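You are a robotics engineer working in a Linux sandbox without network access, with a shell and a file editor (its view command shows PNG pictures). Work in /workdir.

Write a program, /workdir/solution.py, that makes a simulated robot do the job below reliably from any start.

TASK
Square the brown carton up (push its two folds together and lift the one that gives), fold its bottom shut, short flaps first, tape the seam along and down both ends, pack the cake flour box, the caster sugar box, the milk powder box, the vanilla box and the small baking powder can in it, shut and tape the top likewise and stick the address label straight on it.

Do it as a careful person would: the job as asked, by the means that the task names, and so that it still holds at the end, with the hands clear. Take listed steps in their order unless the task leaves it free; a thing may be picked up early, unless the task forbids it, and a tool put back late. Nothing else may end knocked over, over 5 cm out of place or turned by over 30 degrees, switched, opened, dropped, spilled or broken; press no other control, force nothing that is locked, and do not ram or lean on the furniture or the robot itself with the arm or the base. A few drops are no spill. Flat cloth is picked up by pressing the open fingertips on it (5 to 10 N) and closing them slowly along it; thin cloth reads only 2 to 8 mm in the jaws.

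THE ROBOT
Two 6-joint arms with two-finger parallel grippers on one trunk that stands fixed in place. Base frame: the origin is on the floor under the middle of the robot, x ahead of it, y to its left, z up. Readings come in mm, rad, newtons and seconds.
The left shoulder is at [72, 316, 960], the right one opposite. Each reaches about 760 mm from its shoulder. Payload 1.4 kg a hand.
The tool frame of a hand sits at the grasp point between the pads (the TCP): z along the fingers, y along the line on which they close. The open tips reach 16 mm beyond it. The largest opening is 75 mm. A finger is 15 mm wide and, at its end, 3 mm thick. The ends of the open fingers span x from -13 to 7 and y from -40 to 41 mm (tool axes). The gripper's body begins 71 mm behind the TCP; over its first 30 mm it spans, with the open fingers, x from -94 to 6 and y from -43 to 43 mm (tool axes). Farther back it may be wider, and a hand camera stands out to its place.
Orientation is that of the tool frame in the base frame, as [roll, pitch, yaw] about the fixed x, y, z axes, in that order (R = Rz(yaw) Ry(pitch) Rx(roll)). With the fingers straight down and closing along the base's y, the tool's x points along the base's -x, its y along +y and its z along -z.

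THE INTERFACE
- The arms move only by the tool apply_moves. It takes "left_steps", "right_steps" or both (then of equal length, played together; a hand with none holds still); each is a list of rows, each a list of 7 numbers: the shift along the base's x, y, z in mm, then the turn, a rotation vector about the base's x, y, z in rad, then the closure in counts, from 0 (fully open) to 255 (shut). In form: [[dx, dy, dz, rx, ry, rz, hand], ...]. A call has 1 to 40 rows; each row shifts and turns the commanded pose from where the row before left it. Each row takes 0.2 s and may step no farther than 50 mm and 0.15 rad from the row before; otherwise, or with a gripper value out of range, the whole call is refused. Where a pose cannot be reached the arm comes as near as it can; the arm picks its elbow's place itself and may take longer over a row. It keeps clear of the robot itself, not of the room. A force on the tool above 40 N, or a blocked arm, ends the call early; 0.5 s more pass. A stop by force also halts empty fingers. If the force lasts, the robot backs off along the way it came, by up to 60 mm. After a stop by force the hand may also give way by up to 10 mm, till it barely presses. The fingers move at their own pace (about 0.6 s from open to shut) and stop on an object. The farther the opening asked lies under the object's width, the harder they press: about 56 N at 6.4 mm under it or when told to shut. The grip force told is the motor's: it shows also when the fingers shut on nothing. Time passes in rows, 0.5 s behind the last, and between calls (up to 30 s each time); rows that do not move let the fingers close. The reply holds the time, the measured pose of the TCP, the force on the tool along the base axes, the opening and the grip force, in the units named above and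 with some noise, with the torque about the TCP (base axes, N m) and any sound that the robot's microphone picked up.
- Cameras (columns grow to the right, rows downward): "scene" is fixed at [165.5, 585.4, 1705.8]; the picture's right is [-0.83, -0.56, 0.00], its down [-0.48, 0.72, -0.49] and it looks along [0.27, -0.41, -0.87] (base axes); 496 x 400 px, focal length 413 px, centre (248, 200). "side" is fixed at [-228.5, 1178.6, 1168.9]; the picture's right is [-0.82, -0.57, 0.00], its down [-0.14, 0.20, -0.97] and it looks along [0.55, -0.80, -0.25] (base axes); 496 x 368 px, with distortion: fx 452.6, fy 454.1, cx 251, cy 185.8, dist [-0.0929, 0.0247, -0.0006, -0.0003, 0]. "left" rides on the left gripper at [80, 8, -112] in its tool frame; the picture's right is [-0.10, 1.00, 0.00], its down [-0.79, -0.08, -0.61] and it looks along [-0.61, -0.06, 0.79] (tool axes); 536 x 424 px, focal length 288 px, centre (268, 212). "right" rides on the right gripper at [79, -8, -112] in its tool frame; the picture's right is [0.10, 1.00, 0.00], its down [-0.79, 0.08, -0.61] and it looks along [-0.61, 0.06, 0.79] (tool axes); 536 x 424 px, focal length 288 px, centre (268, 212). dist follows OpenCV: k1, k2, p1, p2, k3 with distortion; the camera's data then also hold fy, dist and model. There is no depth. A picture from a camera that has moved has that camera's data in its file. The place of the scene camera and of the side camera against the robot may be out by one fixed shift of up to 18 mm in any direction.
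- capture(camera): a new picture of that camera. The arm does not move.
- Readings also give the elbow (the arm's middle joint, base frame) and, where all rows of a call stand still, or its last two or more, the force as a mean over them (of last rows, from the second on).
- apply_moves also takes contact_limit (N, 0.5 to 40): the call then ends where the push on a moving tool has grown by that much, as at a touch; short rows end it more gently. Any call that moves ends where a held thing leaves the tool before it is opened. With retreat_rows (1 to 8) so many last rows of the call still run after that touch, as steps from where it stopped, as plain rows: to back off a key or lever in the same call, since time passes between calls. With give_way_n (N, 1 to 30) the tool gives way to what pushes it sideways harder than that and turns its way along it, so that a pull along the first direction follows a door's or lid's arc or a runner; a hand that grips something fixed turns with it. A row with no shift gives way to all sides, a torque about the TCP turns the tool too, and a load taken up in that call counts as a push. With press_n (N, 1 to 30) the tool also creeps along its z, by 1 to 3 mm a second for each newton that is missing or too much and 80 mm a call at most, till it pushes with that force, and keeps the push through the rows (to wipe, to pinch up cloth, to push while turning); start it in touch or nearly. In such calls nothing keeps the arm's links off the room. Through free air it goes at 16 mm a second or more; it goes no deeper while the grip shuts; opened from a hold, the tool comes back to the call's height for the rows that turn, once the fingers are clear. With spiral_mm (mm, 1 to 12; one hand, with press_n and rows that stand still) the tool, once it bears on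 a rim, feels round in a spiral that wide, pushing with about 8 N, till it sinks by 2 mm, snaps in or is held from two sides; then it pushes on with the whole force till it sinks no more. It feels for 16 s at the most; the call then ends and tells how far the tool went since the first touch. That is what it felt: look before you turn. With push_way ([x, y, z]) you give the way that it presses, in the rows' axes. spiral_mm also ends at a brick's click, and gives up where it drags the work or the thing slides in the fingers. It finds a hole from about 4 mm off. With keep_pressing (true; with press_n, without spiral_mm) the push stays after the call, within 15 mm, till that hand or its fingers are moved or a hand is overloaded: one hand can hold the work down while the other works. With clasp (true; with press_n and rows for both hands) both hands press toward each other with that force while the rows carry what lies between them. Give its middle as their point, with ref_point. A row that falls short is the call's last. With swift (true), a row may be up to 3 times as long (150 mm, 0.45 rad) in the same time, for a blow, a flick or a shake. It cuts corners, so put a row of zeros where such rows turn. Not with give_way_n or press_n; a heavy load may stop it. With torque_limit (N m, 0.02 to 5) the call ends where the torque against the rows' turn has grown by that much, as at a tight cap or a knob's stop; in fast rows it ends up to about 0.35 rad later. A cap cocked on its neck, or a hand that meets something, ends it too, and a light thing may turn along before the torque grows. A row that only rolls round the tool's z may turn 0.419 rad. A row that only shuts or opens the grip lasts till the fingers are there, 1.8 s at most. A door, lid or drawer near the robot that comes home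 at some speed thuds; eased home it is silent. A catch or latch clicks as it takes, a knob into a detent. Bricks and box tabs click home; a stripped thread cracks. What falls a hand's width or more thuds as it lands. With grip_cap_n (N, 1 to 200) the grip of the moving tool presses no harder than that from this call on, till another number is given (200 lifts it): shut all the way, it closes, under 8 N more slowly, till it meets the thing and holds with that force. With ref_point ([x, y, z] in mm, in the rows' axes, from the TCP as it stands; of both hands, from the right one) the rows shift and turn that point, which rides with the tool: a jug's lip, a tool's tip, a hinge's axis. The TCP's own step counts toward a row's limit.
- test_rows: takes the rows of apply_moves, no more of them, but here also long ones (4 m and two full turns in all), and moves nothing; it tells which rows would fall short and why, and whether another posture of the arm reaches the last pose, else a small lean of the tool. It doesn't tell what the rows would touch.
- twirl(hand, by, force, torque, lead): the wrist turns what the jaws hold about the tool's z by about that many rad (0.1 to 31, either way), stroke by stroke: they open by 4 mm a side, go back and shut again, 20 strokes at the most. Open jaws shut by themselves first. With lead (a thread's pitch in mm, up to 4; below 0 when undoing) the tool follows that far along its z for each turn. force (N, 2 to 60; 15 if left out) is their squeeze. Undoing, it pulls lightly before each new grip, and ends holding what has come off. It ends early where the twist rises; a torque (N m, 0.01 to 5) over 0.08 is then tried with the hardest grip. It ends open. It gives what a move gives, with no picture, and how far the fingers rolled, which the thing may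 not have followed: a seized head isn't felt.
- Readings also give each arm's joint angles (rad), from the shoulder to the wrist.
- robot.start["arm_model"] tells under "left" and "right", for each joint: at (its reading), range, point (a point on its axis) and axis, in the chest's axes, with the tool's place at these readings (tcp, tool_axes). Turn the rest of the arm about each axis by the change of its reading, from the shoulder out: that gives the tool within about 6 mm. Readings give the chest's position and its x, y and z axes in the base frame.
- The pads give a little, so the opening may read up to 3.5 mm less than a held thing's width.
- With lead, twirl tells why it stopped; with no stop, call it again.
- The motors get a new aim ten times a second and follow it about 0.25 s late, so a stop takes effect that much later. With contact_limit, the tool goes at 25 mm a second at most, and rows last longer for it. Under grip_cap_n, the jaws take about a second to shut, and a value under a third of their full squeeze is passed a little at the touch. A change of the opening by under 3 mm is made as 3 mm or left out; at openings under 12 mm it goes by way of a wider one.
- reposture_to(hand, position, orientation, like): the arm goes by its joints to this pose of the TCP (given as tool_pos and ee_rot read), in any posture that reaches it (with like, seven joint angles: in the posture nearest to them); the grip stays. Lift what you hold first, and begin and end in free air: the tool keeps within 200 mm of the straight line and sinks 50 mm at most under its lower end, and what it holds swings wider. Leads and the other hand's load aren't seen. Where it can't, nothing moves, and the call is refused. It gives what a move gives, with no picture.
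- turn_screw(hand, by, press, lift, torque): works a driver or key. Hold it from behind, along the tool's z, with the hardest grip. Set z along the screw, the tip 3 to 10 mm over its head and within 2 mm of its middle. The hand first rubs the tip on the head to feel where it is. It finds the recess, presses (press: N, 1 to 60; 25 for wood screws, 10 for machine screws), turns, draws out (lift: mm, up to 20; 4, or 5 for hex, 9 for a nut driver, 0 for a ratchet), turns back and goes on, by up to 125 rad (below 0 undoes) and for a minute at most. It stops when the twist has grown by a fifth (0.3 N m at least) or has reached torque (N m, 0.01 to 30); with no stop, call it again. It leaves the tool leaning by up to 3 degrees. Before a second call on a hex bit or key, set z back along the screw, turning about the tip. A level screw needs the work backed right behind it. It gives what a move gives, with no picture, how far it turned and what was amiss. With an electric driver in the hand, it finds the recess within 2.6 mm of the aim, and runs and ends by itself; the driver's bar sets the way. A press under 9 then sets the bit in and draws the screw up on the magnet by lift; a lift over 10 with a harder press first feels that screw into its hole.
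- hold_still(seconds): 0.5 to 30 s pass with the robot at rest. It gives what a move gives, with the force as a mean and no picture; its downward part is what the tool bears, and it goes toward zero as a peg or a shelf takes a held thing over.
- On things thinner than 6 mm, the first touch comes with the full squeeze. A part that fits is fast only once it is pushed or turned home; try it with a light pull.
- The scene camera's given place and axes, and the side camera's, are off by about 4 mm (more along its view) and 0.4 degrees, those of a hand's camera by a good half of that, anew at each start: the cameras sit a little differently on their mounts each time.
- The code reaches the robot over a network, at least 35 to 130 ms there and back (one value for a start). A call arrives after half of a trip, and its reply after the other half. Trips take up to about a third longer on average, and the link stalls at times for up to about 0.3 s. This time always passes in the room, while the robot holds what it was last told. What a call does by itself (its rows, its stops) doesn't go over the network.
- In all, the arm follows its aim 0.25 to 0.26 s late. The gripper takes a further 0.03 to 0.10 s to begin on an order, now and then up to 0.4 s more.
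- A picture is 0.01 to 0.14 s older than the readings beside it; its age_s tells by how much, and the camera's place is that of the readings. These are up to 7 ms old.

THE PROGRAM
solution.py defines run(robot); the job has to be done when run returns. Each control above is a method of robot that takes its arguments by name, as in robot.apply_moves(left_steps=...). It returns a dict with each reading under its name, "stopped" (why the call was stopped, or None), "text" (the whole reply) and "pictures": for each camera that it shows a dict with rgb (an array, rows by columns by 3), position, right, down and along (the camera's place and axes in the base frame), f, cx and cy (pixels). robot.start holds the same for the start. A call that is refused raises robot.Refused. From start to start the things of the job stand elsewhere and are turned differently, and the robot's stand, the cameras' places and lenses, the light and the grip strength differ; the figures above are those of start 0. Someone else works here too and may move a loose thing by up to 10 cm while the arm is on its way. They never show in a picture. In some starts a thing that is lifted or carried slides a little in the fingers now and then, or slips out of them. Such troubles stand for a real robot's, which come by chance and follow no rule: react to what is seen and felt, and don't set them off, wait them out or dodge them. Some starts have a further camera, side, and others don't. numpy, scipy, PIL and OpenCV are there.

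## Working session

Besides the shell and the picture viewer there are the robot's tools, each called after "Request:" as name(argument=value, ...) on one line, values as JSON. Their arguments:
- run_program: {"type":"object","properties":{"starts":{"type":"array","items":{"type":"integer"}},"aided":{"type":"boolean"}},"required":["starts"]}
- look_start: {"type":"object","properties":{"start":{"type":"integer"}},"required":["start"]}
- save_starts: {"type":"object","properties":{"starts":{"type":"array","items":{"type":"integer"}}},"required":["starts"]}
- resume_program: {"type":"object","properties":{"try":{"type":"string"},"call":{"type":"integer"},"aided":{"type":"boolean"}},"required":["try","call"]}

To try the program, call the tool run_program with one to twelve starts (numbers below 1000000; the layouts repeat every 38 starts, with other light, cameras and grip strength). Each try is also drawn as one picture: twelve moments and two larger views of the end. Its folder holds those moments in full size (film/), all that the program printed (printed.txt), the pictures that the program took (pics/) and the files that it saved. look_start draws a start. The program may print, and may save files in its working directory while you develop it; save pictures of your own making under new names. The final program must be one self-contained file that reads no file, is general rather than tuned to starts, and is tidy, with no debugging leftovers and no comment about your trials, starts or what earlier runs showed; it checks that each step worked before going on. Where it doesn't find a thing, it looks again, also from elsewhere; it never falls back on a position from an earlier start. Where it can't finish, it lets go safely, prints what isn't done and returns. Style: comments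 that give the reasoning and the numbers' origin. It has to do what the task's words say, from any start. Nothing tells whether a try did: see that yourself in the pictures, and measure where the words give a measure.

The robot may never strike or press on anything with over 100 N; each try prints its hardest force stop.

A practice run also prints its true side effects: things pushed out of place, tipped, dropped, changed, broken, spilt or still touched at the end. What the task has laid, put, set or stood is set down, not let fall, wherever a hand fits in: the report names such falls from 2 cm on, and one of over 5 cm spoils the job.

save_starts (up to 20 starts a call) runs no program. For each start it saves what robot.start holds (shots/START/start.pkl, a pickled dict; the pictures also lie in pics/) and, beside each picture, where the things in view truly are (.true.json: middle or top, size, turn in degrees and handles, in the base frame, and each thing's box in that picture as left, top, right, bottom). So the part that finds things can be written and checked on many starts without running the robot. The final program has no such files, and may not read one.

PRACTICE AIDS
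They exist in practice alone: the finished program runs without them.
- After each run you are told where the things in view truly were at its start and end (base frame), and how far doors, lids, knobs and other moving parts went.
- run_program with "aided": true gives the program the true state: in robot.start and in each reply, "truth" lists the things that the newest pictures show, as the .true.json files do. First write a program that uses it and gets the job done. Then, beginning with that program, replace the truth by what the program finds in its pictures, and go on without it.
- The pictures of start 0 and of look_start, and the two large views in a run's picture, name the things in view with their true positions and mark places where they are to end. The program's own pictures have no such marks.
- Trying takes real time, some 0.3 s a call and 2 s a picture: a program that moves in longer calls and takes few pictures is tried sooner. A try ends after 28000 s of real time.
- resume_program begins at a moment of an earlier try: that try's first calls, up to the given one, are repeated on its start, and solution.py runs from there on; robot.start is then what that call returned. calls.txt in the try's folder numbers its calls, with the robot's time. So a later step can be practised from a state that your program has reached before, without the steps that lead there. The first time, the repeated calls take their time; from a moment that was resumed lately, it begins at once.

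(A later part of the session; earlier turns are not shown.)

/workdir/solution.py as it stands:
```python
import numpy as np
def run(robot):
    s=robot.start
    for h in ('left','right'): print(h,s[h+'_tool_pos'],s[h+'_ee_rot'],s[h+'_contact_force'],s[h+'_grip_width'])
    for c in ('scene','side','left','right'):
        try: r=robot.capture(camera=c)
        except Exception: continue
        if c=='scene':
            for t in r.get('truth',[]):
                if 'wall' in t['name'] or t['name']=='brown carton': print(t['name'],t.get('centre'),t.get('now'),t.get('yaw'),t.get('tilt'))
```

Request:
resume_program(try="105_start289", call=92, aided=true)

```text
start 289: the program ran to its end; ended at 201 s after 4 calls; force stops 0; side effects: kit carton back bottom is still touched; picture: runs/107_start289/film.png
truly, at the start (base frame, mm): brown carton middle [450.0, 188.0, 742.0], turned -90.0 degrees; cake flour box middle [605.0, 475.0, 764.0], turned -90.0 degrees; brown carton inside top [406.0, 188.0, 818.0], turned -90.0 degrees; caster sugar box middle [520.0, 475.0, 761.0], turned -90.0 degrees; milk powder box middle [443.0, 520.0, 759.0], turned -90.0 degrees; vanilla box middle [375.0, 515.0, 758.0], turned -90.0 degrees; small baking powder can middle [410.0, 417.0, 764.0], turned -90.0 degrees; address label middle [437.0, -339.0, 823.0], turned -87.0 degrees; brown carton back bottom flap middle [362.0, 38.0, 751.0], turned to 0.0 degrees (shut 90.0, open 0.0); brown carton back wall middle [451.0, 38.0, 751.0], turned to 178.0 degrees (shut 90.0, open 0.0); brown carton front bottom flap middle [361.0, 187.0, 742.0], turned to 0.0 degrees (shut 90.0, open 0.0); brown carton left bottom flap middle [365.0, 223.0, 748.0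], turned to 0.0 degrees (shut 90.0, open 0.0); brown carton back top flap middle [540.0, 38.0, 751.0], turned to 0.0 degrees (shut 90.0, open 0.0); brown carton left wall middle [450.0, 223.0, 748.0], turned to 2.0 degrees (shut 90.0, open 0.0); red tape gun middle [519.0, -188.0, 777.0], turned 3.0 degrees; brown carton front top flap middle [539.0, 188.0, 742.0], turned to 0.0 degrees (shut 90.0, open 0.0)
truly, at the end (base frame, mm): brown carton middle [426.0, 170.0, 857.0], turned -67.0 degrees; cake flour box middle [605.0, 475.0, 764.0], turned -90.0 degrees; caster sugar box middle [520.0, 475.0, 761.0], turned -90.0 degrees; milk powder box middle [443.0, 520.0, 759.0], turned -90.0 degrees; vanilla box middle [375.0, 515.0, 758.0], turned -90.0 degrees; small baking powder can middle [410.0, 417.0, 764.0], turned -90.0 degrees; address label middle [437.0, -339.0, 823.0], turned -87.0 degrees; brown carton back bottom flap middle [536.0, 98.0, 975.0], turned to 0.2 degrees (shut 90.0, open 0.0); brown carton right bottom flap middle [511.0, 26.0, 954.0], turned to -0.0 degrees (shut 90.0, open 0.0); brown carton back wall middle [562.0, 109.0, 890.0], turned to 136.7 degrees (shut 90.0, open 0.0); brown carton front bottom flap middle [401.0, 159.0, 941.0], turned to 0.4 degrees (shut 90.0, open 0.0); brown carton right wall middle [536.0, 36.0, 873.0], turned to 43.3 degrees (shut 90.0, open 0.0); brown carton left bottom flap middle [427.0, 231.0, 954.0], turned to 1.2 degrees (shut 90.0, open 0.0); brown carton left wall middle [452.0, 242.0, 874.0], turned to 43.3 degrees (shut 90.0, open 0.0); brown carton back top flap middle [587.0, 119.0, 806.0], turned to 0.0 degrees (shut 90.0, open 0.0); brown carton right top flap middle [560.0, 46.0, 792.0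], turned to -0.0 degrees (shut 90.0, open 0.0)
truly, parts that move: brown carton back bottom flap turns from 90 (shut) to 0 (open) degrees: 0 at the start, -12.9 to 0.2 on the way, 0.2 at the end; brown carton back wall turns from 90 (shut) to 0 (open) degrees: 178 at the start, 132.9 to 178 on the way, 136.7 at the end; brown carton front bottom flap turns from 90 (shut) to 0 (open) degrees: 0 at the start, 0 to 0.4 on the way, 0.4 at the end; brown carton left bottom flap turns from 90 (shut) to 0 (open) degrees: 0 at the start, 0 to 1.2 on the way, 1.2 at the end; brown carton back top flap turns from 90 (shut) to 0 (open) degrees: 0 at the start, 0 to 0 on the way, 0 at the end; brown carton left wall turns from 90 (shut) to 0 (open) degrees: 2 at the start, 2 to 47.1 on the way, 43.3 at the end; brown carton front top flap turns from 90 (shut) to 0 (open) degrees: 0 at the start, 0 to 0 on the way, 0 at the end; brown carton right bottom flap turns from 90 (shut) to 0 (open) degrees: 0 at the start, 0 to 0 on the way, -0 at the end
left [515.0, 114.3, 973.6] [2.876, 0.852, 1.822] [0.8, -0.3, 5.2] 39.8
right [346.2, -477.0, 994.3] [-3.061, 0.401, 3.096] [2.4, -0.2, 1.7] 0.0
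brown carton [426.0, 170.0, 857.0] None -67.0 72
brown carton back wall [562.0, 109.0, 890.0] 136.7 None None
brown carton right wall [536.0, 36.0, 873.0] 43.3 None None
brown carton left wall [452.0, 242.0, 874.0] 43.3 None None
```

View /workdir/runs/106_start289/film.png

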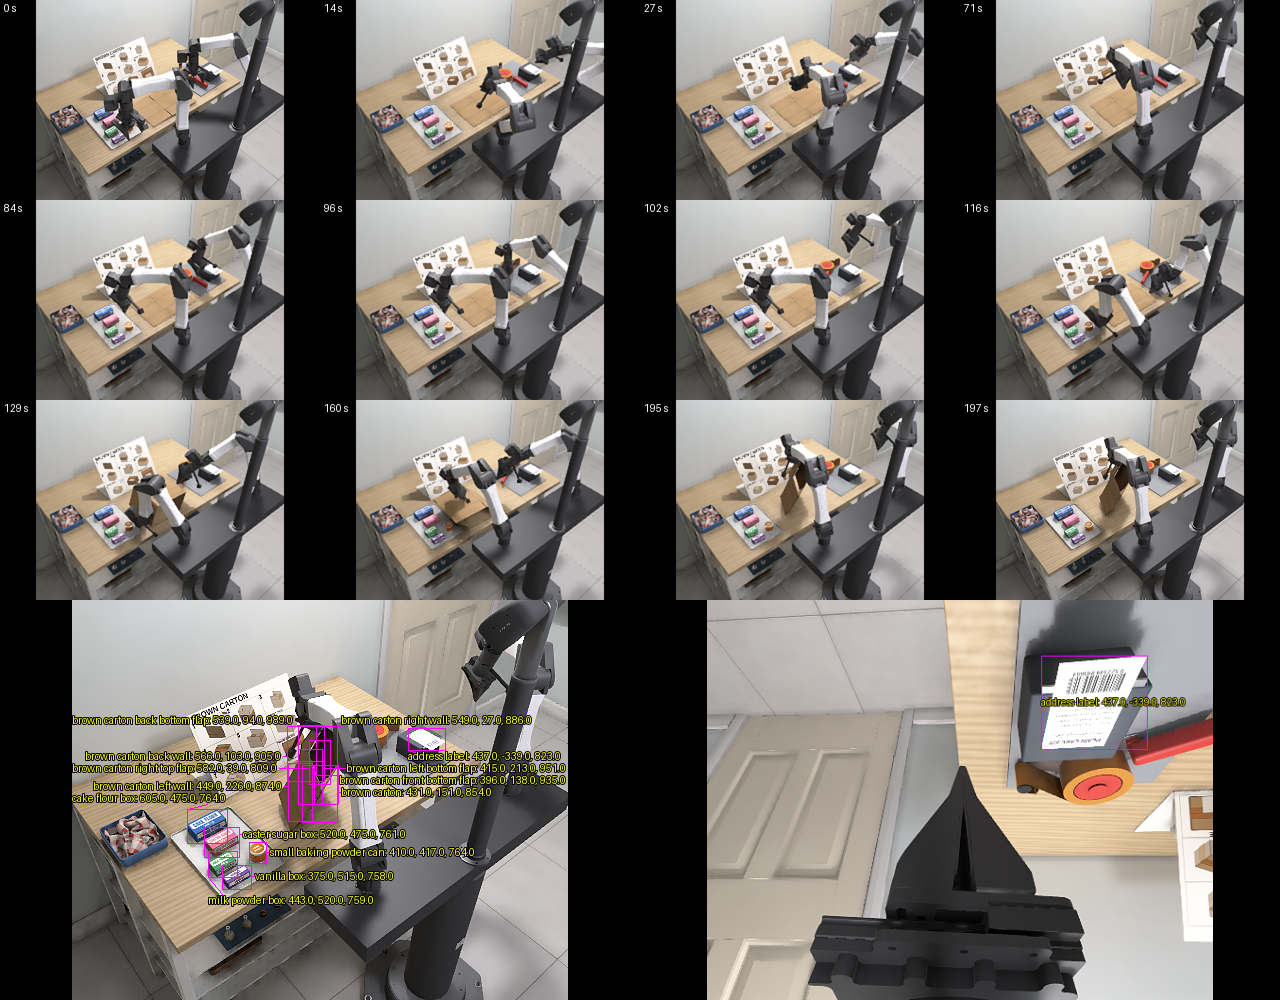

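Request:
resume_program(try="105_start289", call=87, aided=true)

```text
start 289: the program ran to its end; ended at 190 s after 4 calls; force stops 0; side effects: kit carton back bottom is still touched; picture: runs/108_start289/film.png
truly, at the start (base frame, mm): brown carton middle [450.0, 188.0, 742.0], turned -90.0 degrees; cake flour box middle [605.0, 475.0, 764.0], turned -90.0 degrees; brown carton inside top [406.0, 188.0, 818.0], turned -90.0 degrees; caster sugar box middle [520.0, 475.0, 761.0], turned -90.0 degrees; milk powder box middle [443.0, 520.0, 759.0], turned -90.0 degrees; vanilla box middle [375.0, 515.0, 758.0], turned -90.0 degrees; small baking powder can middle [410.0, 417.0, 764.0], turned -90.0 degrees; address label middle [437.0, -339.0, 823.0], turned -87.0 degrees; brown carton back bottom flap middle [362.0, 38.0, 751.0], turned to 0.0 degrees (shut 90.0, open 0.0); brown carton back wall middle [451.0, 38.0, 751.0], turned to 178.0 degrees (shut 90.0, open 0.0); brown carton front bottom flap middle [361.0, 187.0, 742.0], turned to 0.0 degrees (shut 90.0, open 0.0); brown carton left bottom flap middle [365.0, 223.0, 748.0], turned to 0.0 degrees (shut 90.0, open 0.0); brown carton back top flap middle [540.0, 38.0, 751.0], turned to 0.0 degrees (shut 90.0, open 0.0); brown carton left wall middle [450.0, 223.0, 748.0], turned to 2.0 degrees (shut 90.0, open 0.0); red tape gun middle [519.0, -188.0, 777.0], turned 3.0 degrees; brown carton front top flap middle [539.0, 188.0, 742.0], turned to 0.0 degrees (shut 90.0, open 0.0)
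truly, at the end (base frame, mm): brown carton middle [445.0, 201.0, 777.0], turned -94.0 degrees; cake flour box middle [605.0, 475.0, 764.0], turned -90.0 degrees; brown carton inside top [428.0, 202.0, 864.0], turned -94.0 degrees; caster sugar box middle [520.0, 475.0, 761.0], turned -90.0 degrees; milk powder box middle [443.0, 520.0, 759.0], turned -90.0 degrees; vanilla box middle [375.0, 515.0, 758.0], turned -90.0 degrees; small baking powder can middle [410.0, 417.0, 764.0], turned -90.0 degrees; address label middle [437.0, -339.0, 823.0], turned -87.0 degrees; brown carton back bottom flap middle [415.0, 200.0, 961.0], turned to -17.0 degrees (shut 90.0, open 0.0); brown carton back wall middle [494.0, 195.0, 923.0], turned to 91.1 degrees (shut 90.0, open 0.0); brown carton left bottom flap middle [397.0, 314.0, 877.0], turned to 1.2 degrees (shut 90.0, open 0.0); brown carton right bottom flap middle [381.0, 92.0, 876.0], turned to 0.0 degrees (shut 90.0, open 0.0); brown carton front bottom flap middle [362.0, 207.0, 805.0], turned to 0.4 degrees (shut 90.0, open 0.0); brown carton left wall middle [478.0, 309.0, 850.0], turned to 88.9 degrees (shut 90.0, open 0.0); brown carton right wall middle [462.0, 86.0, 850.0], turned to 88.9 degrees (shut 90.0, open 0.0); brown carton back top flap middle [578.0, 189.0, 894.0], turned to 0.0 degrees (shut 90.0, open 0.0)
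truly, parts that move: brown carton back bottom flap turns from 90 (shut) to 0 (open) degrees: 0 at the start, -17 to 0.3 on the way, -17 at the end; brown carton back wall turns from 90 (shut) to 0 (open) degrees: 178 at the start, 45 to 178 on the way, 91.1 at the end; brown carton front bottom flap turns from 90 (shut) to 0 (open) degrees: 0 at the start, 0 to 0.4 on the way, 0.4 at the end; brown carton left bottom flap turns from 90 (shut) to 0 (open) degrees: 0 at the start, 0 to 9.4 on the way, 1.2 at the end; brown carton back top flap turns from 90 (shut) to 0 (open) degrees: 0 at the start, 0 to 0 on the way, 0 at the end; brown carton left wall turns from 90 (shut) to 0 (open) degrees: 2 at the start, 2 to 135 on the way, 88.9 at the end; brown carton front top flap turns from 90 (shut) to 0 (open) degrees: 0 at the start, 0 to 0.2 on the way, 0.2 at the end; brown carton left top flap turns from 90 (shut) to 0 (open) degrees: 0 at the start, 0 to 0 on the way, -0 at the end
left [388.0, 220.9, 985.8] [2.045, 0.349, 0.812] [-2.4, 0.7, -1.6] 2.7
right [347.1, -476.8, 994.7] [-3.061, 0.403, 3.096] [2.8, -1.7, 1.4] 0.0
brown carton [445.0, 201.0, 777.0] None -94.0 18
brown carton back wall [494.0, 195.0, 923.0] 91.1 None None
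brown carton left wall [478.0, 309.0, 850.0] 88.9 None None
brown carton right wall [462.0, 86.0, 850.0] 88.9 None None
```

Request:
resume_program(try="105_start289", call=88, aided=true)

```text
start 289: the program ran to its end; ended at 195 s after 4 calls; force stops 0; side effects: kit carton back bottom is still touched; picture: runs/109_start289/film.png
truly, at the start (base frame, mm): brown carton middle [450.0, 188.0, 742.0], turned -90.0 degrees; cake flour box middle [605.0, 475.0, 764.0], turned -90.0 degrees; brown carton inside top [406.0, 188.0, 818.0], turned -90.0 degrees; caster sugar box middle [520.0, 475.0, 761.0], turned -90.0 degrees; milk powder box middle [443.0, 520.0, 759.0], turned -90.0 degrees; vanilla box middle [375.0, 515.0, 758.0], turned -90.0 degrees; small baking powder can middle [410.0, 417.0, 764.0], turned -90.0 degrees; address label middle [437.0, -339.0, 823.0], turned -87.0 degrees; brown carton back bottom flap middle [362.0, 38.0, 751.0], turned to 0.0 degrees (shut 90.0, open 0.0); brown carton back wall middle [451.0, 38.0, 751.0], turned to 178.0 degrees (shut 90.0, open 0.0); brown carton front bottom flap middle [361.0, 187.0, 742.0], turned to 0.0 degrees (shut 90.0, open 0.0); brown carton left bottom flap middle [365.0, 223.0, 748.0], turned to 0.0 degrees (shut 90.0, open 0.0); brown carton back top flap middle [540.0, 38.0, 751.0], turned to 0.0 degrees (shut 90.0, open 0.0); brown carton left wall middle [450.0, 223.0, 748.0], turned to 2.0 degrees (shut 90.0, open 0.0); red tape gun middle [519.0, -188.0, 777.0], turned 3.0 degrees; brown carton front top flap middle [539.0, 188.0, 742.0], turned to 0.0 degrees (shut 90.0, open 0.0)
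truly, at the end (base frame, mm): brown carton middle [432.0, 160.0, 864.0], turned -62.0 degrees; cake flour box middle [605.0, 475.0, 764.0], turned -90.0 degrees; brown carton inside top [476.0, 193.0, 935.0], turned -62.0 degrees; caster sugar box middle [520.0, 475.0, 761.0], turned -90.0 degrees; milk powder box middle [443.0, 520.0, 759.0], turned -90.0 degrees; vanilla box middle [375.0, 515.0, 758.0], turned -90.0 degrees; small baking powder can middle [410.0, 417.0, 764.0], turned -90.0 degrees; address label middle [437.0, -339.0, 823.0], turned -87.0 degrees; brown carton back bottom flap middle [538.0, 104.0, 1001.0], turned to -15.8 degrees (shut 90.0, open 0.0); brown carton right bottom flap middle [514.0, 28.0, 982.0], turned to 0.0 degrees (shut 90.0, open 0.0); brown carton back wall middle [564.0, 106.0, 917.0], turned to 140.4 degrees (shut 90.0, open 0.0); brown carton front bottom flap middle [397.0, 154.0, 946.0], turned to 0.4 degrees (shut 90.0, open 0.0); brown carton right wall middle [548.0, 34.0, 905.0], turned to 39.6 degrees (shut 90.0, open 0.0); brown carton left bottom flap middle [414.0, 224.0, 955.0], turned to 1.2 degrees (shut 90.0, open 0.0); brown carton left wall middle [449.0, 232.0, 877.0], turned to 39.6 degrees (shut 90.0, open 0.0); brown carton back top flap middle [600.0, 112.0, 836.0], turned to 0.0 degrees (shut 90.0, open 0.0)
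truly, parts that move: brown carton back bottom flap turns from 90 (shut) to 0 (open) degrees: 0 at the start, -17 to 0 on the way, -15.8 at the end; brown carton back wall turns from 90 (shut) to 0 (open) degrees: 178 at the start, 91.1 to 178 on the way, 140.4 at the end; brown carton front bottom flap turns from 90 (shut) to 0 (open) degrees: 0 at the start, 0 to 0.4 on the way, 0.4 at the end; brown carton left bottom flap turns from 90 (shut) to 0 (open) degrees: 0 at the start, 0 to 1.2 on the way, 1.2 at the end; brown carton back top flap turns from 90 (shut) to 0 (open) degrees: 0 at the start, 0 to 0 on the way, 0 at the end; brown carton left wall turns from 90 (shut) to 0 (open) degrees: 2 at the start, 2 to 88.9 on the way, 39.6 at the end; brown carton front top flap turns from 90 (shut) to 0 (open) degrees: 0 at the start, 0 to 0 on the way, 0 at the end; brown carton right bottom flap turns from 90 (shut) to 0 (open) degrees: 0 at the start, 0 to 0 on the way, 0 at the end
left [523.3, 123.1, 1035.5] [2.892, 0.862, 1.833] [-2.7, 1.5, 2.7] 2.7
right [346.7, -477.0, 994.5] [-3.061, 0.403, 3.096] [2.7, -0.3, 1.8] 0.0
brown carton [432.0, 160.0, 864.0] None -63.0 67
brown carton back wall [564.0, 106.0, 917.0] 140.3 None None
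brown carton right wall [548.0, 34.0, 905.0] 39.7 None None
brown carton left wall [449.0, 232.0, 877.0] 39.7 None None
```

```bash
cd /workdir && cp old/solution_105.py solution.py && cat mock.py | head -150; cat rp.sh; cat stub.sh; cat mall.sh
```

```text
# dry run on a layout: the arms go exactly where they are aimed and things are where they are expected
import sys,time,traceback,pickle
from lay import *
import sol
class Link:
    def __init__(s,n): s.start=pickle.load(open(f'/workdir/shots/{n}/start.pkl','rb')); s.t=0; s.n=0
    def hold_still(s,seconds): s.t+=seconds
VERB=len(sys.argv)>2 and sys.argv[2]=='v'
class Mock(Job):
    def send(s,rows,**k):
        for h in rows:
            a=s.arm[h]; a.grip=rows[h][-1][2]; a.command=rows[h][-1][:2]; a.q=a.reading_for(a.aim); a.read_pose=pose_at(h,a.q); a.width=75*(1-a.grip/255)
            if a.held is not None and h==LEFT: a.width=s.w
        s.heard='rip'
        s.link.t+=.2*len(rows[h])+.6; s.link.n+=1
    def settle(s,*a,**k): pass
    def look(s,h): s.pics+=1; return Link.__new__(Link)
    def confirm(s,n,*h): s.pics+=len(h)
    def locate(s,name,*g,hands=SIDE,sides=1):
        g=g[0] if g else s.things[name]; s.note(name,g); s.pictures(g.p+20*Z,[h for h in hands if s.arm[h].held is None]); return g
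    def best_place(s,*a):
        s.np=getattr(s,'np',0)+1; return Job.best_place(s,*a)
    def choose(s,work,thing=None):
        e,c=s.best_choice(work,thing or s.carton); s.eases.append((round(e),sys._getframe(1).f_code.co_name.replace('<dictcomp>',sys._getframe(2).f_code.co_name),c)); return c
    def follow(s,paths,*a,**k):
        for i in range(len(next(iter(paths.values())))):
            B={h:(arm.balls(joints_for(h,*paths[h][i][:2])[0]) if h in paths else arm.balls()) for h,arm in s.arm.items()}
            f=sys._getframe(1)
            while f.f_code.co_name in('lead','lead_both','shift','travel','approach','pictures','locate'): f=f.f_back
            w={'l|r':apartness(B[LEFT],B[RIGHT])-20}
            for h in paths:
                for n,b in s.room.things.items():
                    if n not in(CARTON,'table') and n not in GOODS and not(n in(TAPE_GUN,'board') and 'gun' in f.f_code.co_name) and not(n in(ADDRESS,LABEL_FEEDER) and 'label' in f.f_code.co_name) and not(n=='tray' and f.f_code.co_name=='pack'): w[h[0]+'|'+n]=gaps(B[h],b).min()
            for n,v in w.items():
                if v<2: key=f.f_code.co_name+':'+n; s.near[key]=min(s.near.get(key,9),round(v))
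        return Job.follow(s,paths,*a,**k)
    def attempt(s,what,step,*a,**k): return step()
sol.require=lambda g,t:None if g or not any(w in str(t) for w in('cannot get','no place','no room')) else (_ for _ in ()).throw(Trouble(t))
sol.measure_hold=lambda job:None
sol.measure_label=lambda job:(job.pictures(job.arm[RIGHT].point(job.hold[0]),[LEFT],0,330),job.hold)[1]
sol.found=lambda t,*a:(t,1.)
sol.fitted=lambda t,s,v,*a:(t,v)
sol.tape_on=lambda v,p,*a:np.full(len(p),sys._getframe(1).f_code.co_name!='find_rolled')
way0=sol.way_in
def _way(job,name):
    r=way0(job,name); lean,pitch,offset=r[:3]; panels=job.carton.boxes()
    boxes=[Box(p.p+38*p.R[:,1],p.R,p.size+76*Y) for p in panels[:4]+panels[8:]]+[b for k in job.packed for b in slot(job.carton,k).boxes()]
    poses=lowering(job.carton,name,lean,(pitch,offset),(0,25,50,80,110,185))
    gap=min(gaps(arm_balls(LEFT,joints_for(LEFT,*p)[0],size_of(name)[1]+6),boxes).min() for p in poses[:-1]); reach=min(job.arm[LEFT].room(p) for p in poses)
    pick=best_picking(job,name,(pitch,offset),{CARTON:job.carton})[0]
    if VERB or gap<0 or reach<.04 or pick<3 or r[-1]: job.near['%s%s g%.0f r%.0f p'%(name.split()[-2],tuple(int(x) for x in r),gap,100*reach)]=pick
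    return r
sol.way_in=_way
slide0=sol.slide_carton
def _slide(job,goal): job.near['SLIDE@%s'%sys._getframe(2).f_code.co_name]=np.linalg.norm(goal.p-job.carton.p); slide0(job,goal)
sol.slide_carton=_slide
def dry(n,upto=99):
    j=Mock(Link(n)); j.pics=0; j.w=40; j.eases=[]; j.near={}; th=layout(n); j.table_edge=th.pop('edge').p[0]; t0=time.time()
    for k,t in th.items(): j.note({'gun':TAPE_GUN,'label':ADDRESS,'feeder':LABEL_FEEDER}.get(k,k),t)
    for h in SIDE: j.arm[h].aim=survey_pose(h,*SURVEY[-1])
    out=['from %.0f,%.0f,%.0f'%(*j.carton.p[:2],azimuth(j.carton.along))]
    for name,step in STEPS[1:upto]:
        t=time.time()
        try: step(j)
        except Trouble as e: out.append('FAIL %s: %s @%s'%(step.__name__,e,[f.name for f in traceback.extract_tb(sys.exc_info()[2]) if f.name not in('<lambda>','attempt','dry')][1:])); break
        c=j.carton; s='%.0f,%.0f,%.0f'%(*c.p[:2],azimuth(c.along))
        if VERB: print(step.__name__,s,'%.0fs'%(time.time()-t),j.link.n,j.link.t)
        if step.__name__ in('erect_carton','stand_carton','set_upright','shut_top','stick_label'): out.append(s)
    print(n,'e%.0f'%j.table_edge,*out,'| low',*['%s%s=%d'%(f,'' if not VERB else c,e) for e,f,c in j.eases if e<6 or VERB],'| near',*['%s=%d'%k for k in j.near.items()],'| %.0fs'%(time.time()-t0),*([j.link.n,j.link.t,j.pics] if VERB else []),flush=True)
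    return j
if __name__=='__main__':
    for n in eval(sys.argv[1]): dry(n,int(os.environ.get('UPTO',99)))
# replay and wait for the end: rp.sh run [force]
cd /workdir; export OPENBLAS_NUM_THREADS=1; python3 rep.py "$@" 2>&1 | cat
cd /workdir; python3 build.py
cat > solution.py <<E
import sys; sys.path.insert(0,'/workdir')
from dev import *
def run(robot): main(robot,$1)
E
python3 -c "import solution" && echo ok
cd /workdir; export OPENBLAS_NUM_THREADS=1; python3 build.py; rm -f v/m0.txt v/m1.txt
python3 mock.py "list(${1:-range(38)})[::2]" > v/m0.txt 2>&1 &
python3 mock.py "list(${1:-range(38)})[1::2]" > v/m1.txt 2>&1; wait; cat v/m0.txt v/m1.txt | sort -n
```

```bash
cd /workdir && cat src/f_poses.py src/d_carton.py; cat dev.py
```

```text
# ----------------------------------------------------------------------------------------------
# How the hands meet the things. The angles keep the gripper's body and camera off the flaps.
# ----------------------------------------------------------------------------------------------
TIP = vec(-3, 0, 16)       # the middle of the shut fingers' end
TIP_CORNERS = np.array(list(product((-13, 7), (-3, 3), (16.0,))))
TOE = vec(7, 0, 16)        # the end of the fingers' straight side
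SOLE = vec(-57, 0, -17)    # the middle of their sloping side, which is 110 mm long


def with_point(p, R, point=TIP):
    """The pose that puts a point of the tool at p."""
    return p - R @ point, R


def touching(p, normal, R):
    """The pose in which the shut fingers' foremost corner meets, at p, a face with this normal."""
    return with_point(p, R, TIP_CORNERS[np.argmin(TIP_CORNERS @ (normal @ R))])


def shifted(pose, by):
    return pose[0] + by, pose[1]


def backed(pose, by):
    return shifted(pose, -by * pose[1][:, 2])


def leaning(hand, along, lean, tilt):
    """Fingers down and closing along a line, their tips leant inward along it and tilted away from the robot."""
    away = cross(along, Z)
    return rot(along, -tilt) @ rot(away, -SIDE[hand] * lean) @ pointing(0, azimuth(away))


def short_flap_push(carton, hand, angle, tilt, gap=0.0, out=56.0):
    """The fingertip on a short flap, so far out from the crease; the hand rights itself as it goes into the carton."""
    crease, way, normal = carton.flap(hand, angle)
    R = leaning(hand, carton.along, np.interp(angle, (-25, 0, 90, 150, 170), (42, 36, 24, 2, -4)),
                np.interp(angle, (45, 120), (tilt, 10)))
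    return with_point(crease + out * way + (CARD + gap) * normal - 20 * carton.away, R, TIP - 3 * SIDE[hand] * Y)


def short_flap_splay(carton, hand, angle, tilt, gap=0.0):
    """The fingertip on a short flap's inner face."""
    crease, way, normal = carton.flap(hand, angle)
    R = leaning(hand, carton.along, np.interp(angle or 0, (-110, 0), (20, 2)), tilt)
    return touching(crease + 56 * way - gap * normal - 15 * (hand == RIGHT) * carton.away, -normal, R)


def flap_pinch(carton, wall, angle, lean, aside, out, bend=0.0):
    """The left jaws round a long flap, aside of its middle and so far out from its crease, leant from its left end."""
    crease, way, normal = carton.flap(wall, angle)
    inward, along = -way * cosd(bend) - normal * sind(bend), carton.R[:, 0]
    return (crease + out * way + CARD / 2 * normal + aside * along,
            frame(inward * cosd(lean) - along * sind(lean), x=along * cosd(lean) + inward * sind(lean)))


def from_the_end(hand, along, lean):
    """Fingers closing across the seam, leant in from the hand's own end of it."""
    return frame(-Z * cosd(lean) - SIDE[hand] * along * sind(lean), x=SIDE[hand] * along)


def sole_down(p, toe_way, lean):
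    """The sloping side laid level at p, the tips toward toe_way: a press 110 mm long."""
    return with_point(p, rot(toe_way, -lean) @ frame(toe_way * sind(37) - Z * cosd(37), x=toe_way), SOLE)


def astride(carton, height, lean):
    """The left fingertips to either side of the seam, 25 mm from its left end."""
    return with_point(carton.top + 85 * carton.along + height * Z, from_the_end(LEFT, carton.along, lean), TOE)


def holding(thing, hold):
    """The tool's pose when it has a thing there; hold is the thing's pose in tool axes."""
    R = thing.R @ hold[1].T
    return thing.p - R @ hold[0], R


def hold_of(thing, pose):
    return pose[1].T @ (thing.p - pose[0]), pose[1].T @ thing.R


def gun_grasp(gun):
    """The handle taken close behind the roll, where the gun droops least, with the camera toward the roller."""
    return gun.p + gun.R @ vec(-42, HANDLE[1], -6), frame(-gun.R[:, 2], x=gun.R[:, 0])


def gun_pivot_grasp(gun, cant=0, tilt=10):
    """The handle taken the other way round, as the wrist's range allows it where the gun lies."""
    return gun.p + gun.R @ vec(-72, HANDLE[1], 0), gun.R @ rot(X, cant) @ pointing(tilt)


def gun_on(carton, along, height, rake, aside=0.0):
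    """The gun with its roller's middle at this place over the seam; with a rake of 0 it points straight down."""
    ahead = -Z * cosd(rake) - carton.along * sind(rake)
    R = np.column_stack([ahead, cross(carton.R[:, 1], ahead), carton.R[:, 1]])
    return GUN.at(carton.top + along * carton.along + height * Z + aside * carton.away - R @ ROLLER, R)


def end_clasp(hand, p, along, gap, tilt):
    """One corner of a fingertip on an end wall, on the line through p. Leant by 34 degrees, the finger still holds."""
    s = SIDE[hand]
    return touching(p + s * (LONG / 2 + CARD + gap) * along, s * along,
                    rot(Z, -s * 12) @ leaning(hand, along, 34 - 12 * sind(tilt), tilt))
# ----------------------------------------------------------------------------------------------
# The carton: four walls round a parallelogram, and eight flaps. Sizes as measured in pictures.
# ----------------------------------------------------------------------------------------------
LONG, WIDE, HIGH, FLAP, CARD = 220.0, 150.0, 101.0, 75.0, 3.5
FLAT = 2.0    # degrees by which its end walls have risen as it comes
UP, DOWN = 1, -1
NEAR, FAR = "near", "far"
WALLS = (LEFT, RIGHT, NEAR, FAR)
OUTWARD = {LEFT: 1, RIGHT: -1, NEAR: 1, FAR: -1}
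OPPOSITE = {**OTHER, NEAR: FAR, FAR: NEAR}
FLAPS = list(product((UP, DOWN), WALLS))


class Carton(Thing):
    """Middle p, and axes R: along the seam to the left, toward the robot, and up to the end being worked on.

    skew is the angle by which the end walls have risen from flat (90 degrees: square), and flaps
    holds how far each (end, wall) flap is folded in (90 degrees: shut). taped names the ends that are.
    """

    faintest = 0.37    # once it is shut, half of its edges lie between faces of the same shade

    def __init__(self, p, R, skew=90.0):
        self.p, self.R, self.skew, self.flaps, self.taped = p, R, skew, dict.fromkeys(FLAPS, 0.0), ()

    along = property(lambda self: unit(self.R[:, 0] * [1, 1, 0]))
    away = property(lambda self: cross(self.along, Z))
    stands = property(lambda self: abs(self.R[2, 2]) > 0.5)
    # Short flaps that are folded in keep the walls square; without them the carton shears at a touch.
    firm = property(lambda self: any(min(self.flaps[end, hand] for hand in SIDE) > 45 for end in (UP, DOWN)))
    top = property(lambda self: self.p + (HIGH / 2 + CARD) * Z)

    def changed(self, by):
        """As for any thing; further figures change the skew and then the flaps' angles."""
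        by = np.pad(by, (0, 15 - len(by)))
        return super().changed(by).but(skew=self.skew + by[6],
                                       flaps={key: self.flaps[key] + more for key, more in zip(FLAPS, by[7:])})

    def folded(self, **angles):
        """With the named upper flaps at these angles."""
        return self.but(flaps={**self.flaps, **{(UP, wall): angle for wall, angle in angles.items()}})

    def put(self, x, y, heading):
        """Slid to this place, with the seam at this azimuth."""
        return self.at(vec(x, y, self.p[2]), rot(Z, heading - azimuth(self.along)) @ self.R)

    def resting(self, gap=0.0):
        """Raised or lowered till its lowest corner is this far over the table."""
        return self.at(self.p + (TABLE + gap - min(box.corners()[:, 2].min() for box in self.boxes())) * Z, self.R)

    def ends_swapped(self):
        """The same carton, with its sides named as after half a turn about the upright."""
        return self.but(R=self.R * [-1, -1, 1], flaps={(end, wall): self.flaps[end, OPPOSITE[wall]] for end, wall in FLAPS})

    def faces_swapped(self):
        """The same carton, with its sides named as after half a turn about the seam."""
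        return self.but(R=self.R * [1, -1, -1], skew=180 - self.skew, taped=tuple(-end for end in self.taped),
                        flaps={(end, wall): self.flaps[-end, wall if wall in SIDE else OPPOSITE[wall]] for end, wall in FLAPS})

    def encloses(self, p, margin=0.0):
        return (np.abs((p - self.p) @ self.R)[:2] < vec(LONG, WIDE) / 2 + margin).all()

    def wall(self, name):
        """The middle of a wall's inner face, its outward normal, its direction and its width."""
        (along, toward, up), s = self.R.T, OUTWARD[name]
        across = toward * sind(self.skew) + along * cosd(self.skew)
        if name in SIDE:
            return self.p + s * LONG / 2 * along, s * cross(across, up), across, WIDE
        return self.p + s * WIDE / 2 * across, s * toward, along, LONG

    def flap(self, wall, angle=None, end=UP):
        """The middle of a flap's crease, the way from there to its free edge, and its outward normal."""
        angle = self.flaps[end, wall] if angle is None else angle
        (middle, out, _, _), up = self.wall(wall), end * self.R[:, 2]
        # The short flaps' creases lie one card's thickness farther in, so that the long ones shut over them.
        crease = middle + (HIGH / 2 - CARD * (wall in SIDE)) * up
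        return crease, up * cosd(angle) - out * sind(angle), out * cosd(angle) + up * sind(angle)

    def boxes(self):
        """The flaps in the order of FLAPS, then the walls."""
        panels = []
        for end, wall in FLAPS:
            crease, way, normal = self.flap(wall, end=end)
            width = WIDE - 2 * CARD if wall in SIDE else LONG
            panels.append(Box(crease + FLAP / 2 * way + CARD / 2 * normal, frame(way, y=normal), (width, CARD, FLAP)))
        for middle, out, _, width in map(self.wall, WALLS):
            panels.append(Box(middle + CARD / 2 * out, frame(self.R[:, 2], y=out), (width, CARD, HIGH)))
        return panels

    solids = boxes

    def edges(self):
        return box_edges(self.boxes())

    def variants(self):
        return [self.but(skew=self.skew + more) for more in ((0, -8, 8, -16, 16) if self.stands and not self.firm else (0,))]

    def matched(self, views, others):
        if not self.stands:
            return fitted(self, (10, 10, 2 + 4 * abs(sind(2 * self.skew)), 0, 0, 6, max(3, self.skew / 10) * (self.skew > FLAT)),
                          views, others)
        return fitted(self, (8, 8, 2, 0, 0, 4, 5), views, others, (4, 3, 2, 1.5))

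    def refined(self, views, corrected, others):
        """The card's two faces give twin edges, so the fit is also begun 6 mm off. Flaps spring back by
        amounts that differ, so each loose upper one is tried at all angles, with a bonus for the expected one."""
        if not self.stands:
            return self, corrected
        starts = (self.changed(np.r_[6 * way, 0, 0, 0]) for way in (self.along, self.away, -self.along, -self.away))
        carton, corrected = max([(self, corrected), *(start.matched(views, others) for start in starts)],
                                key=lambda fit: merit(*fit, others))
        for k, wall in enumerate(() if UP in self.taped else WALLS):
            def score(angle):
                total, seen = support(carton.folded(**{wall: angle}), corrected, others, range(12 * k, 12 * k + 12), 2.0)
                return total - 0.33 * seen + 8 * (abs(angle - self.flaps[UP, wall]) < 12)
            carton = carton.folded(**{wall: max(np.arange(-68, 105, 4.0), key=score)})
        flaps = [(4 if end == UP else 2) * (end not in self.taped) for end, _ in FLAPS]
        return fitted(carton, (5, 5, 2, 0.7, 0.7, 3, 4, *flaps), views, others, (3, 2, 2, 1.5, 1.2, 1))
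# development harness: runs sol.STEPS with logging against the truth, checkpoints, saved views
import sys,pickle,os,glob,time,traceback
import numpy as np
np.set_printoptions(precision=1,suppress=True,linewidth=170)
import sol
from scipy.optimize import least_squares
cv2=sol.cv2; cv2.setNumThreads(1)
from sol import *
KNOWN=('clock','left_','right_','chest','left joints allow','right joints allow','stops so far')
OPT=dict(override=False,verbose=False,scene=False)
class Link:
    def __init__(s,robot,n=0): s.r=robot; s.start=robot.start; s.Refused=robot.Refused; s.n=n; s.truth={}; s.last={}; s.clock=robot.start.get('clock',0)
    def __getattr__(s,name):
        f=getattr(s.r,name)
        def call(**kw):
            try: r=f(**kw)
            except Exception as e: print('   ! refused',s.n,where(),str(e)[:200]); raise
            s.n+=1; s.clock=r.get('clock',s.clock)
            if name=='capture': s.last={t['name']:t for t in r.get('truth') or []}; s.truth.update(s.last)
            else:
                s.truth={}
                x=[l for l in r['text'].split('\n') if not l.startswith(KNOWN)]
                if x: print('   !',s.n,where(),' | '.join(x)[:200],file=MOVES if all(l.startswith('heard: rip') or l=='heard: snap' for l in x) else sys.stdout)
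            return r
        return call
SKIP={'call','send','play','follow','lead','lead_both','shift','grip','travel','settle','pictures','locate','locate_with','bring','approach','look','confirm','where','_follow','_locate','_look','_confirm','<lambda>','<listcomp>','<dictcomp>','_require','require','_choose','choose','go','_send'}
def where():
    f=sys._getframe(1)
    while f.f_back and f.f_code.co_name in SKIP: f=f.f_back
    return '%s:%d'%(f.f_code.co_name,f.f_lineno-f.f_code.co_firstlineno)
FR=[np.zeros(3),np.eye(3)]
def to_arm(p): return FR[1]@vec(*p)+FR[0]
TNAME={CAN:'small baking powder can',TAPE_GUN:'red tape gun',**{n:n for n in (FLOUR,SUGAR,MILK,VANILLA,ADDRESS)}}
def fit_frame(job,T):
    P=[(vec(*T[t]['centre']),job.things[n].p,n) for n,t in TNAME.items() if t in T and n in job.things]
    if 'brown carton' in T: w=job.carton.wall(NEAR); P.append((vec(*T['brown carton']['centre']),w[0]+1.75*w[1],CARTON))
    r=lambda x:np.ravel([(rot(Z,x[2]+1e-9)@a-b)[:2]+x[:2] for a,b,_ in P])
    x=least_squares(r,np.zeros(3),loss='soft_l1').x; FR[:]=vec(*x[:2],0),rot(Z,x[2]+1e-9)
    print('frame',x,' '.join('%s(%.0f,%.0f)'%(p[2].split()[-2 if 'box' in p[2] else -1],*e) for p,e in zip(P,r(x).reshape(-1,2))))
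def variants(c): return [c,c.ends_swapped(),c.faces_swapped(),c.faces_swapped().ends_swapped()]
WN={'front':NEAR,'back':FAR,'left':LEFT,'right':RIGHT}
def true_carton(T,guess):
    obs=[((UP if n.split()[3]=='bottom' else DOWN,WN[n.split()[2]]),to_arm(t['pivot']),FR[1]@vec(*t['axis']),t['now']) for n,t in T.items() if n.endswith('flap')]
    if len(obs)<2: return None
    w=[T['brown carton '+n]['now'] if n!='back wall' else 180-T['brown carton '+n]['now'] for n in ('left wall','right wall','back wall') if 'brown carton '+n in T]
    best=None
    for k,g in enumerate(variants(guess)):
        c=g.but(skew=w[0] if w else g.skew,flaps={**g.flaps,**{o[0]:o[3] for o in obs}})
        def res(x):
            d=c.changed(x); o=[]
            for (e,wl),p,a,_ in obs:
                cr,way,n=d.flap(wl,0,e); o+=[cr+1.75*n-p,60*(cross(n,way)-a)]
            return np.r_[np.ravel(o),x[3:]*.005]
        s=least_squares(res,np.zeros(6)); cost=np.linalg.norm(s.x[3:])/57+np.abs(s.fun).max()/20
        if best is None or cost<best[0]:
            t=variants(c.changed(s.x))[k]; mark=variants(g.but(flaps={**dict.fromkeys(FLAPS,0),**{o[0]:1 for o in obs}}))[k]
            t.seen=[key for key in FLAPS if mark.flaps[key]]; t.has_skew=bool(w); t.res=np.abs(s.fun).max(); best=cost,t
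    return best[1]
def true_thing(name,T,guess):
    if name==CARTON: return true_carton(T,guess)
    t=T.get(TNAME.get(name))
    if t:
        per=90 if name in(TAPE_GUN,ADDRESS) else 180; d=(t['yaw']+azimuth(FR[1][:,0])-azimuth(guess.R[:,0])+per/2)%per-per/2
        o=guess.at(to_arm(t['centre']),rot(Z,d+1e-9)@guess.R); o.tilt=t.get('tilt'); return o
def brief(c):
    if not isinstance(c,Carton): return '(%.0f,%.0f,%.0f) az%.0f'%(*c.p,azimuth(c.R[:,0]))
    return '(%.0f,%.0f,%.0f) az%.0f sk%.0f '%(*c.p,azimuth(c.along),c.skew)+','.join('%.0f'%c.flaps[UP,w] for w in WALLS)
def differ(c,t):
    e=(c.p-t.p); r=np.degrees(rotvec(c.R@t.R.T))
    if not isinstance(c,Carton): return 'd(%.0f,%.0f,%.0f) yaw%.1f tilt%s'%(*e,r[2],t.tilt),np.abs(e[:2]).max()>9 or abs(r[2])>6
    f=[c.flaps[UP,w]-t.flaps[UP,w] if (UP,w) in t.seen else None for w in WALLS]
    low=[t.flaps[k] for k in t.seen if k[0]==DOWN and abs(t.flaps[k]-c.flaps[k])>5]
    return ('d(%.0f,%.0f,%.0f) r(%.0f,%.0f,%.1f) '%(*e,*r)+('sk%.0f '%(c.skew-t.skew) if t.has_skew else '')+','.join('?' if v is None else '%.0f'%v for v in f)+(' low%s'%low if low else ''),
            np.abs(e).max()>9 or abs(r[2])>4 or abs(c.skew-t.skew)>6 or max(abs(v or 0) for v in f)>9)
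def bare(v):
    v=copy(v); v.__dict__={k:x for k,x in v.__dict__.items() if k not in('gradients','edge_maps')}; v.colour_maps={}; return v
VIEWS=[]
look0=Robot.look
def _look(s,hand):
    v=look0(s,hand); v.truth=s.link.last; v.n=s.link.n; v.tool=s.arm[hand].pose(); v.width=s.arm[hand].width; v.hold=s.hold; VIEWS.append(v)
    if sys._getframe(1).f_code.co_name in('measure_hold','pack','lay_label','take_label','test'): pickle.dump(dict(views=[bare(v)],things=dict(s.things),frame=list(FR),where=where(),packed=list(s.packed)),open('shot_%04d.pkl'%s.link.n,'wb'))
    return v
Robot.look=_look
def record(kind,job,**k):
    things={n:t for n,t in job.things.items()}
    pickle.dump(dict(views=[bare(v) for v in VIEWS],things=things,frame=list(FR),where=where(),**k),open('%s_%04d.pkl'%(kind,job.link.n),'wb'))
merit0=sol.merit; MER=[]
def _merit(*a): m=merit0(*a); MER.append(m); return m
sol.merit=_merit
locate0=Job.locate
def _locate(s,name,*g,**k):
    VIEWS.clear(); MER.clear(); guess=g[0] if g else s.things[name]; t0=time.process_time()
    try: c=locate0(s,name,*g,**k); err=None
    except Trouble as e: c,err=guess,e
    t1=time.process_time()-t0
    if OPT['scene']: s.link.capture(camera='scene')
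    t=true_thing(name,s.link.truth,c); d,bad=differ(c,t) if t else ('',False)
    print('#%d %s %s %s m%.2f/%dv %.0fs %s%s'%(s.link.n,where(),name.split()[-2 if 'box' in name else -1],brief(c),max(MER or [0]),len(VIEWS),t1,d,' BAD' if bad or err else ''))
    record('loc',s,name=name,guesses=g or (guess,),result=c,true=t)
    if OPT['override'] and t and (bad or err):
        s.note(name,t); return t
    if err: raise err
    return c
Job.locate=_locate
confirm0=Job.confirm
def _confirm(s,name,*hands):
    VIEWS.clear(); MER.clear(); c=s.things[name]; err=None
    try: confirm0(s,name,*hands)
    except Trouble as e: err=e
    t=true_thing(name,s.link.truth,c); d,bad=differ(c,t) if t else ('',False)
    if err or bad or OPT['verbose']: print('   c',s.link.n,where(),np.round(np.array(MER)*100),d,err or '')
    record('con',s,name=name,true=t,merit=list(MER))
    if err and not(OPT['override'] and not bad): raise err
Job.confirm=_confirm
follow0=Robot.follow
def _follow(s,paths,*a,**k):
    try: follow0(s,paths,*a,**k)
    finally:
        o=''
        for h in paths:
            m=s.arm[h]; p,R=m.pose(); o+=' %s%s e%s r%s F%s w%.1f'%(h[0],np.int32(np.round(m.point(m.touch))),np.int32(np.round(m.point(m.touch)-m.aim[0]-m.aim[1]@m.touch)),np.int32(np.round(np.degrees(rotvec(R@m.aim[1].T)))),np.int32(np.round(m.force)),m.width)
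        print(s.link.n,where(),o,file=MOVES)
Robot.follow=_follow
send0=Robot.send; LAG=[]
def _send(s,commands,**k):
    try: send0(s,commands,**k)
    finally:
        for h in commands:
            a=s.arm[h]; LAG.append(dict(n=s.link.n,where=where(),hand=h,rows=np.float32([joints_for(h,*c[:2])[0] for c in commands[h]]),q=a.q,way=a.way.copy(),bias=a.bias.copy(),load=a.load,push=a.push,touch=a.touch,force=a.force,aim=a.reading_for(a.aim),stopped=s.reading.get('stopped')))
Robot.send=_send
tape0=sol.tape_on
def _tape(views,points,across,normal):
    r=tape0(views,points,across,normal); print('   tape',''.join('#' if x else '.' for x in r),end='\n' if normal[2]<.5 or sys._getframe(1).f_code.co_name=='find_rolled' else '')
    pickle.dump(dict(views=[bare(v) for v in views],args=(points,across,normal)),open('tape_%04d_%d.pkl'%(views[-1].n,normal[2]>.5),'wb')); return r
sol.tape_on=_tape
hold0=sol.measure_hold
def _hold(job):
    MER.clear(); hold0(job); p,R=job.hold; g=hold_of(GUN,gun_grasp(GUN)); d=p+R@ROLLER-g[0]-g[1]@ROLLER
    print('   hold',job.link.n,'m%.2f'%max(MER),d,file=MOVES if np.abs(d).max()<8 and max(MER)>.3 else sys.stdout)
sol.measure_hold=_hold
label0=sol.measure_label
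def _label(job):
    VIEWS.clear(); MER.clear()
    try: r=label0(job); print('   label',job.link.n,'m%.2f/%dv'%(max(MER),len(VIEWS)),r[0]-job.hold[0],np.degrees(rotvec(r[1]@job.hold[1].T))); return r
    finally: record('lab',job)
sol.measure_label=_label
inside0=sol.look_inside
def _inside(job,name):
    VIEWS.clear(); MER.clear(); inside0(job,name); r=name in job.packed; t=job.link.last.get(TNAME[name]); c=job.carton
    print('   inside',job.link.n,name.split()[-2],r,'m%.2f/%dv'%(max(MER),len(VIEWS)),t and ((to_arm(t['centre'])-slot(c,name).p)@np.column_stack([c.along,c.away,Z]),t.get('tilt')))
    record('ins',job,name=name,packed=list(job.packed)); return r
sol.look_inside=_inside
choose0=Job.choose
def _choose(s,work,thing=None):
    e,c=s.best_choice(work,thing or s.carton)
    if e<3: print('   low',where(),c,round(e))
    return choose0(s,work,thing)
Job.choose=_choose
def save_ck(job,k):
    job.grip({h:a.grip for h,a in job.arm.items()},wait=1)
    d={a:b for a,b in job.__dict__.items() if a not in('link','reading')}
    pickle.dump((job.link.n,d,list(FR)),open('ck_%d.pkl'%k,'wb')); print('== ck%d call %d t%.0f'%(k,job.link.n,job.link.clock))
def begin(robot,frm=None,**opt):
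    global MOVES
    OPT.update(opt); sys.stdout=open('log.txt','w',buffering=1); MOVES=open('moves.txt','w',buffering=1)
    if frm is None: return Job(Link(robot)),0
    run_,k=frm; n,d,fr=pickle.load(open(glob.glob(f'/workdir/runs/{run_}*')[0]+f'/ck_{k}.pkl','rb')); FR[:]=fr
    L=Link(robot,n); L.start=pickle.load(open('/workdir/shots/0/start.pkl','rb')); job=Job(L); job.__dict__.update(d); job.reading=robot.start
    for h,a in job.arm.items():
        old=a.read_pose[0]; a.read(robot.start); assert np.linalg.norm(old-a.read_pose[0])<8,'RESUME MISMATCH'
    return job,k
def main(robot,frm=None,upto=99,steps=None,**opt):
    job,k0=begin(robot,frm,**opt)
    for k,(name,step) in enumerate(STEPS):
        if k<k0 or k>=upto or (steps and k not in steps): continue
        t=time.process_time(); VIEWS.clear(); MER.clear()
        try: step(job)
        except Exception as e:
            print('FAILED',name,repr(e),[f'{f.name}:{f.lineno}' for f in traceback.extract_tb(sys.exc_info()[2])][1:]); job.link.capture(camera='scene'); break
        finally:
            pickle.dump(LAG,open('lag.pkl','wb'))
            if k==0:
                T={t['name']:t for t in robot.start.get('truth',[])}
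                for v in VIEWS: T.update(v.truth)
                if T and CARTON in job.things: fit_frame(job,T)
                record('survey',job); print('edge',job.table_edge,'views',len(VIEWS),'carton',CARTON in job.things and brief(job.carton))
        print('-- %s cpu %.0fs'%(name,time.process_time()-t),end=' '); save_ck(job,k+1)
    return job
def adopt(robot,run,n):
    """a job for a resumed self-contained run: calibration from its replay, the arms as they now read"""
    job,_=begin(robot); job.link.n=n; job.__dict__.update(pickle.load(open('/workdir/old/cal_%s.pkl'%run,'rb'))); job.doubted={}
    for a in job.arm.values(): a.read(robot.start); a.aim=a.pose(); a.command=a.read_pose; a.grip=jaws(a.width)
    return job
```

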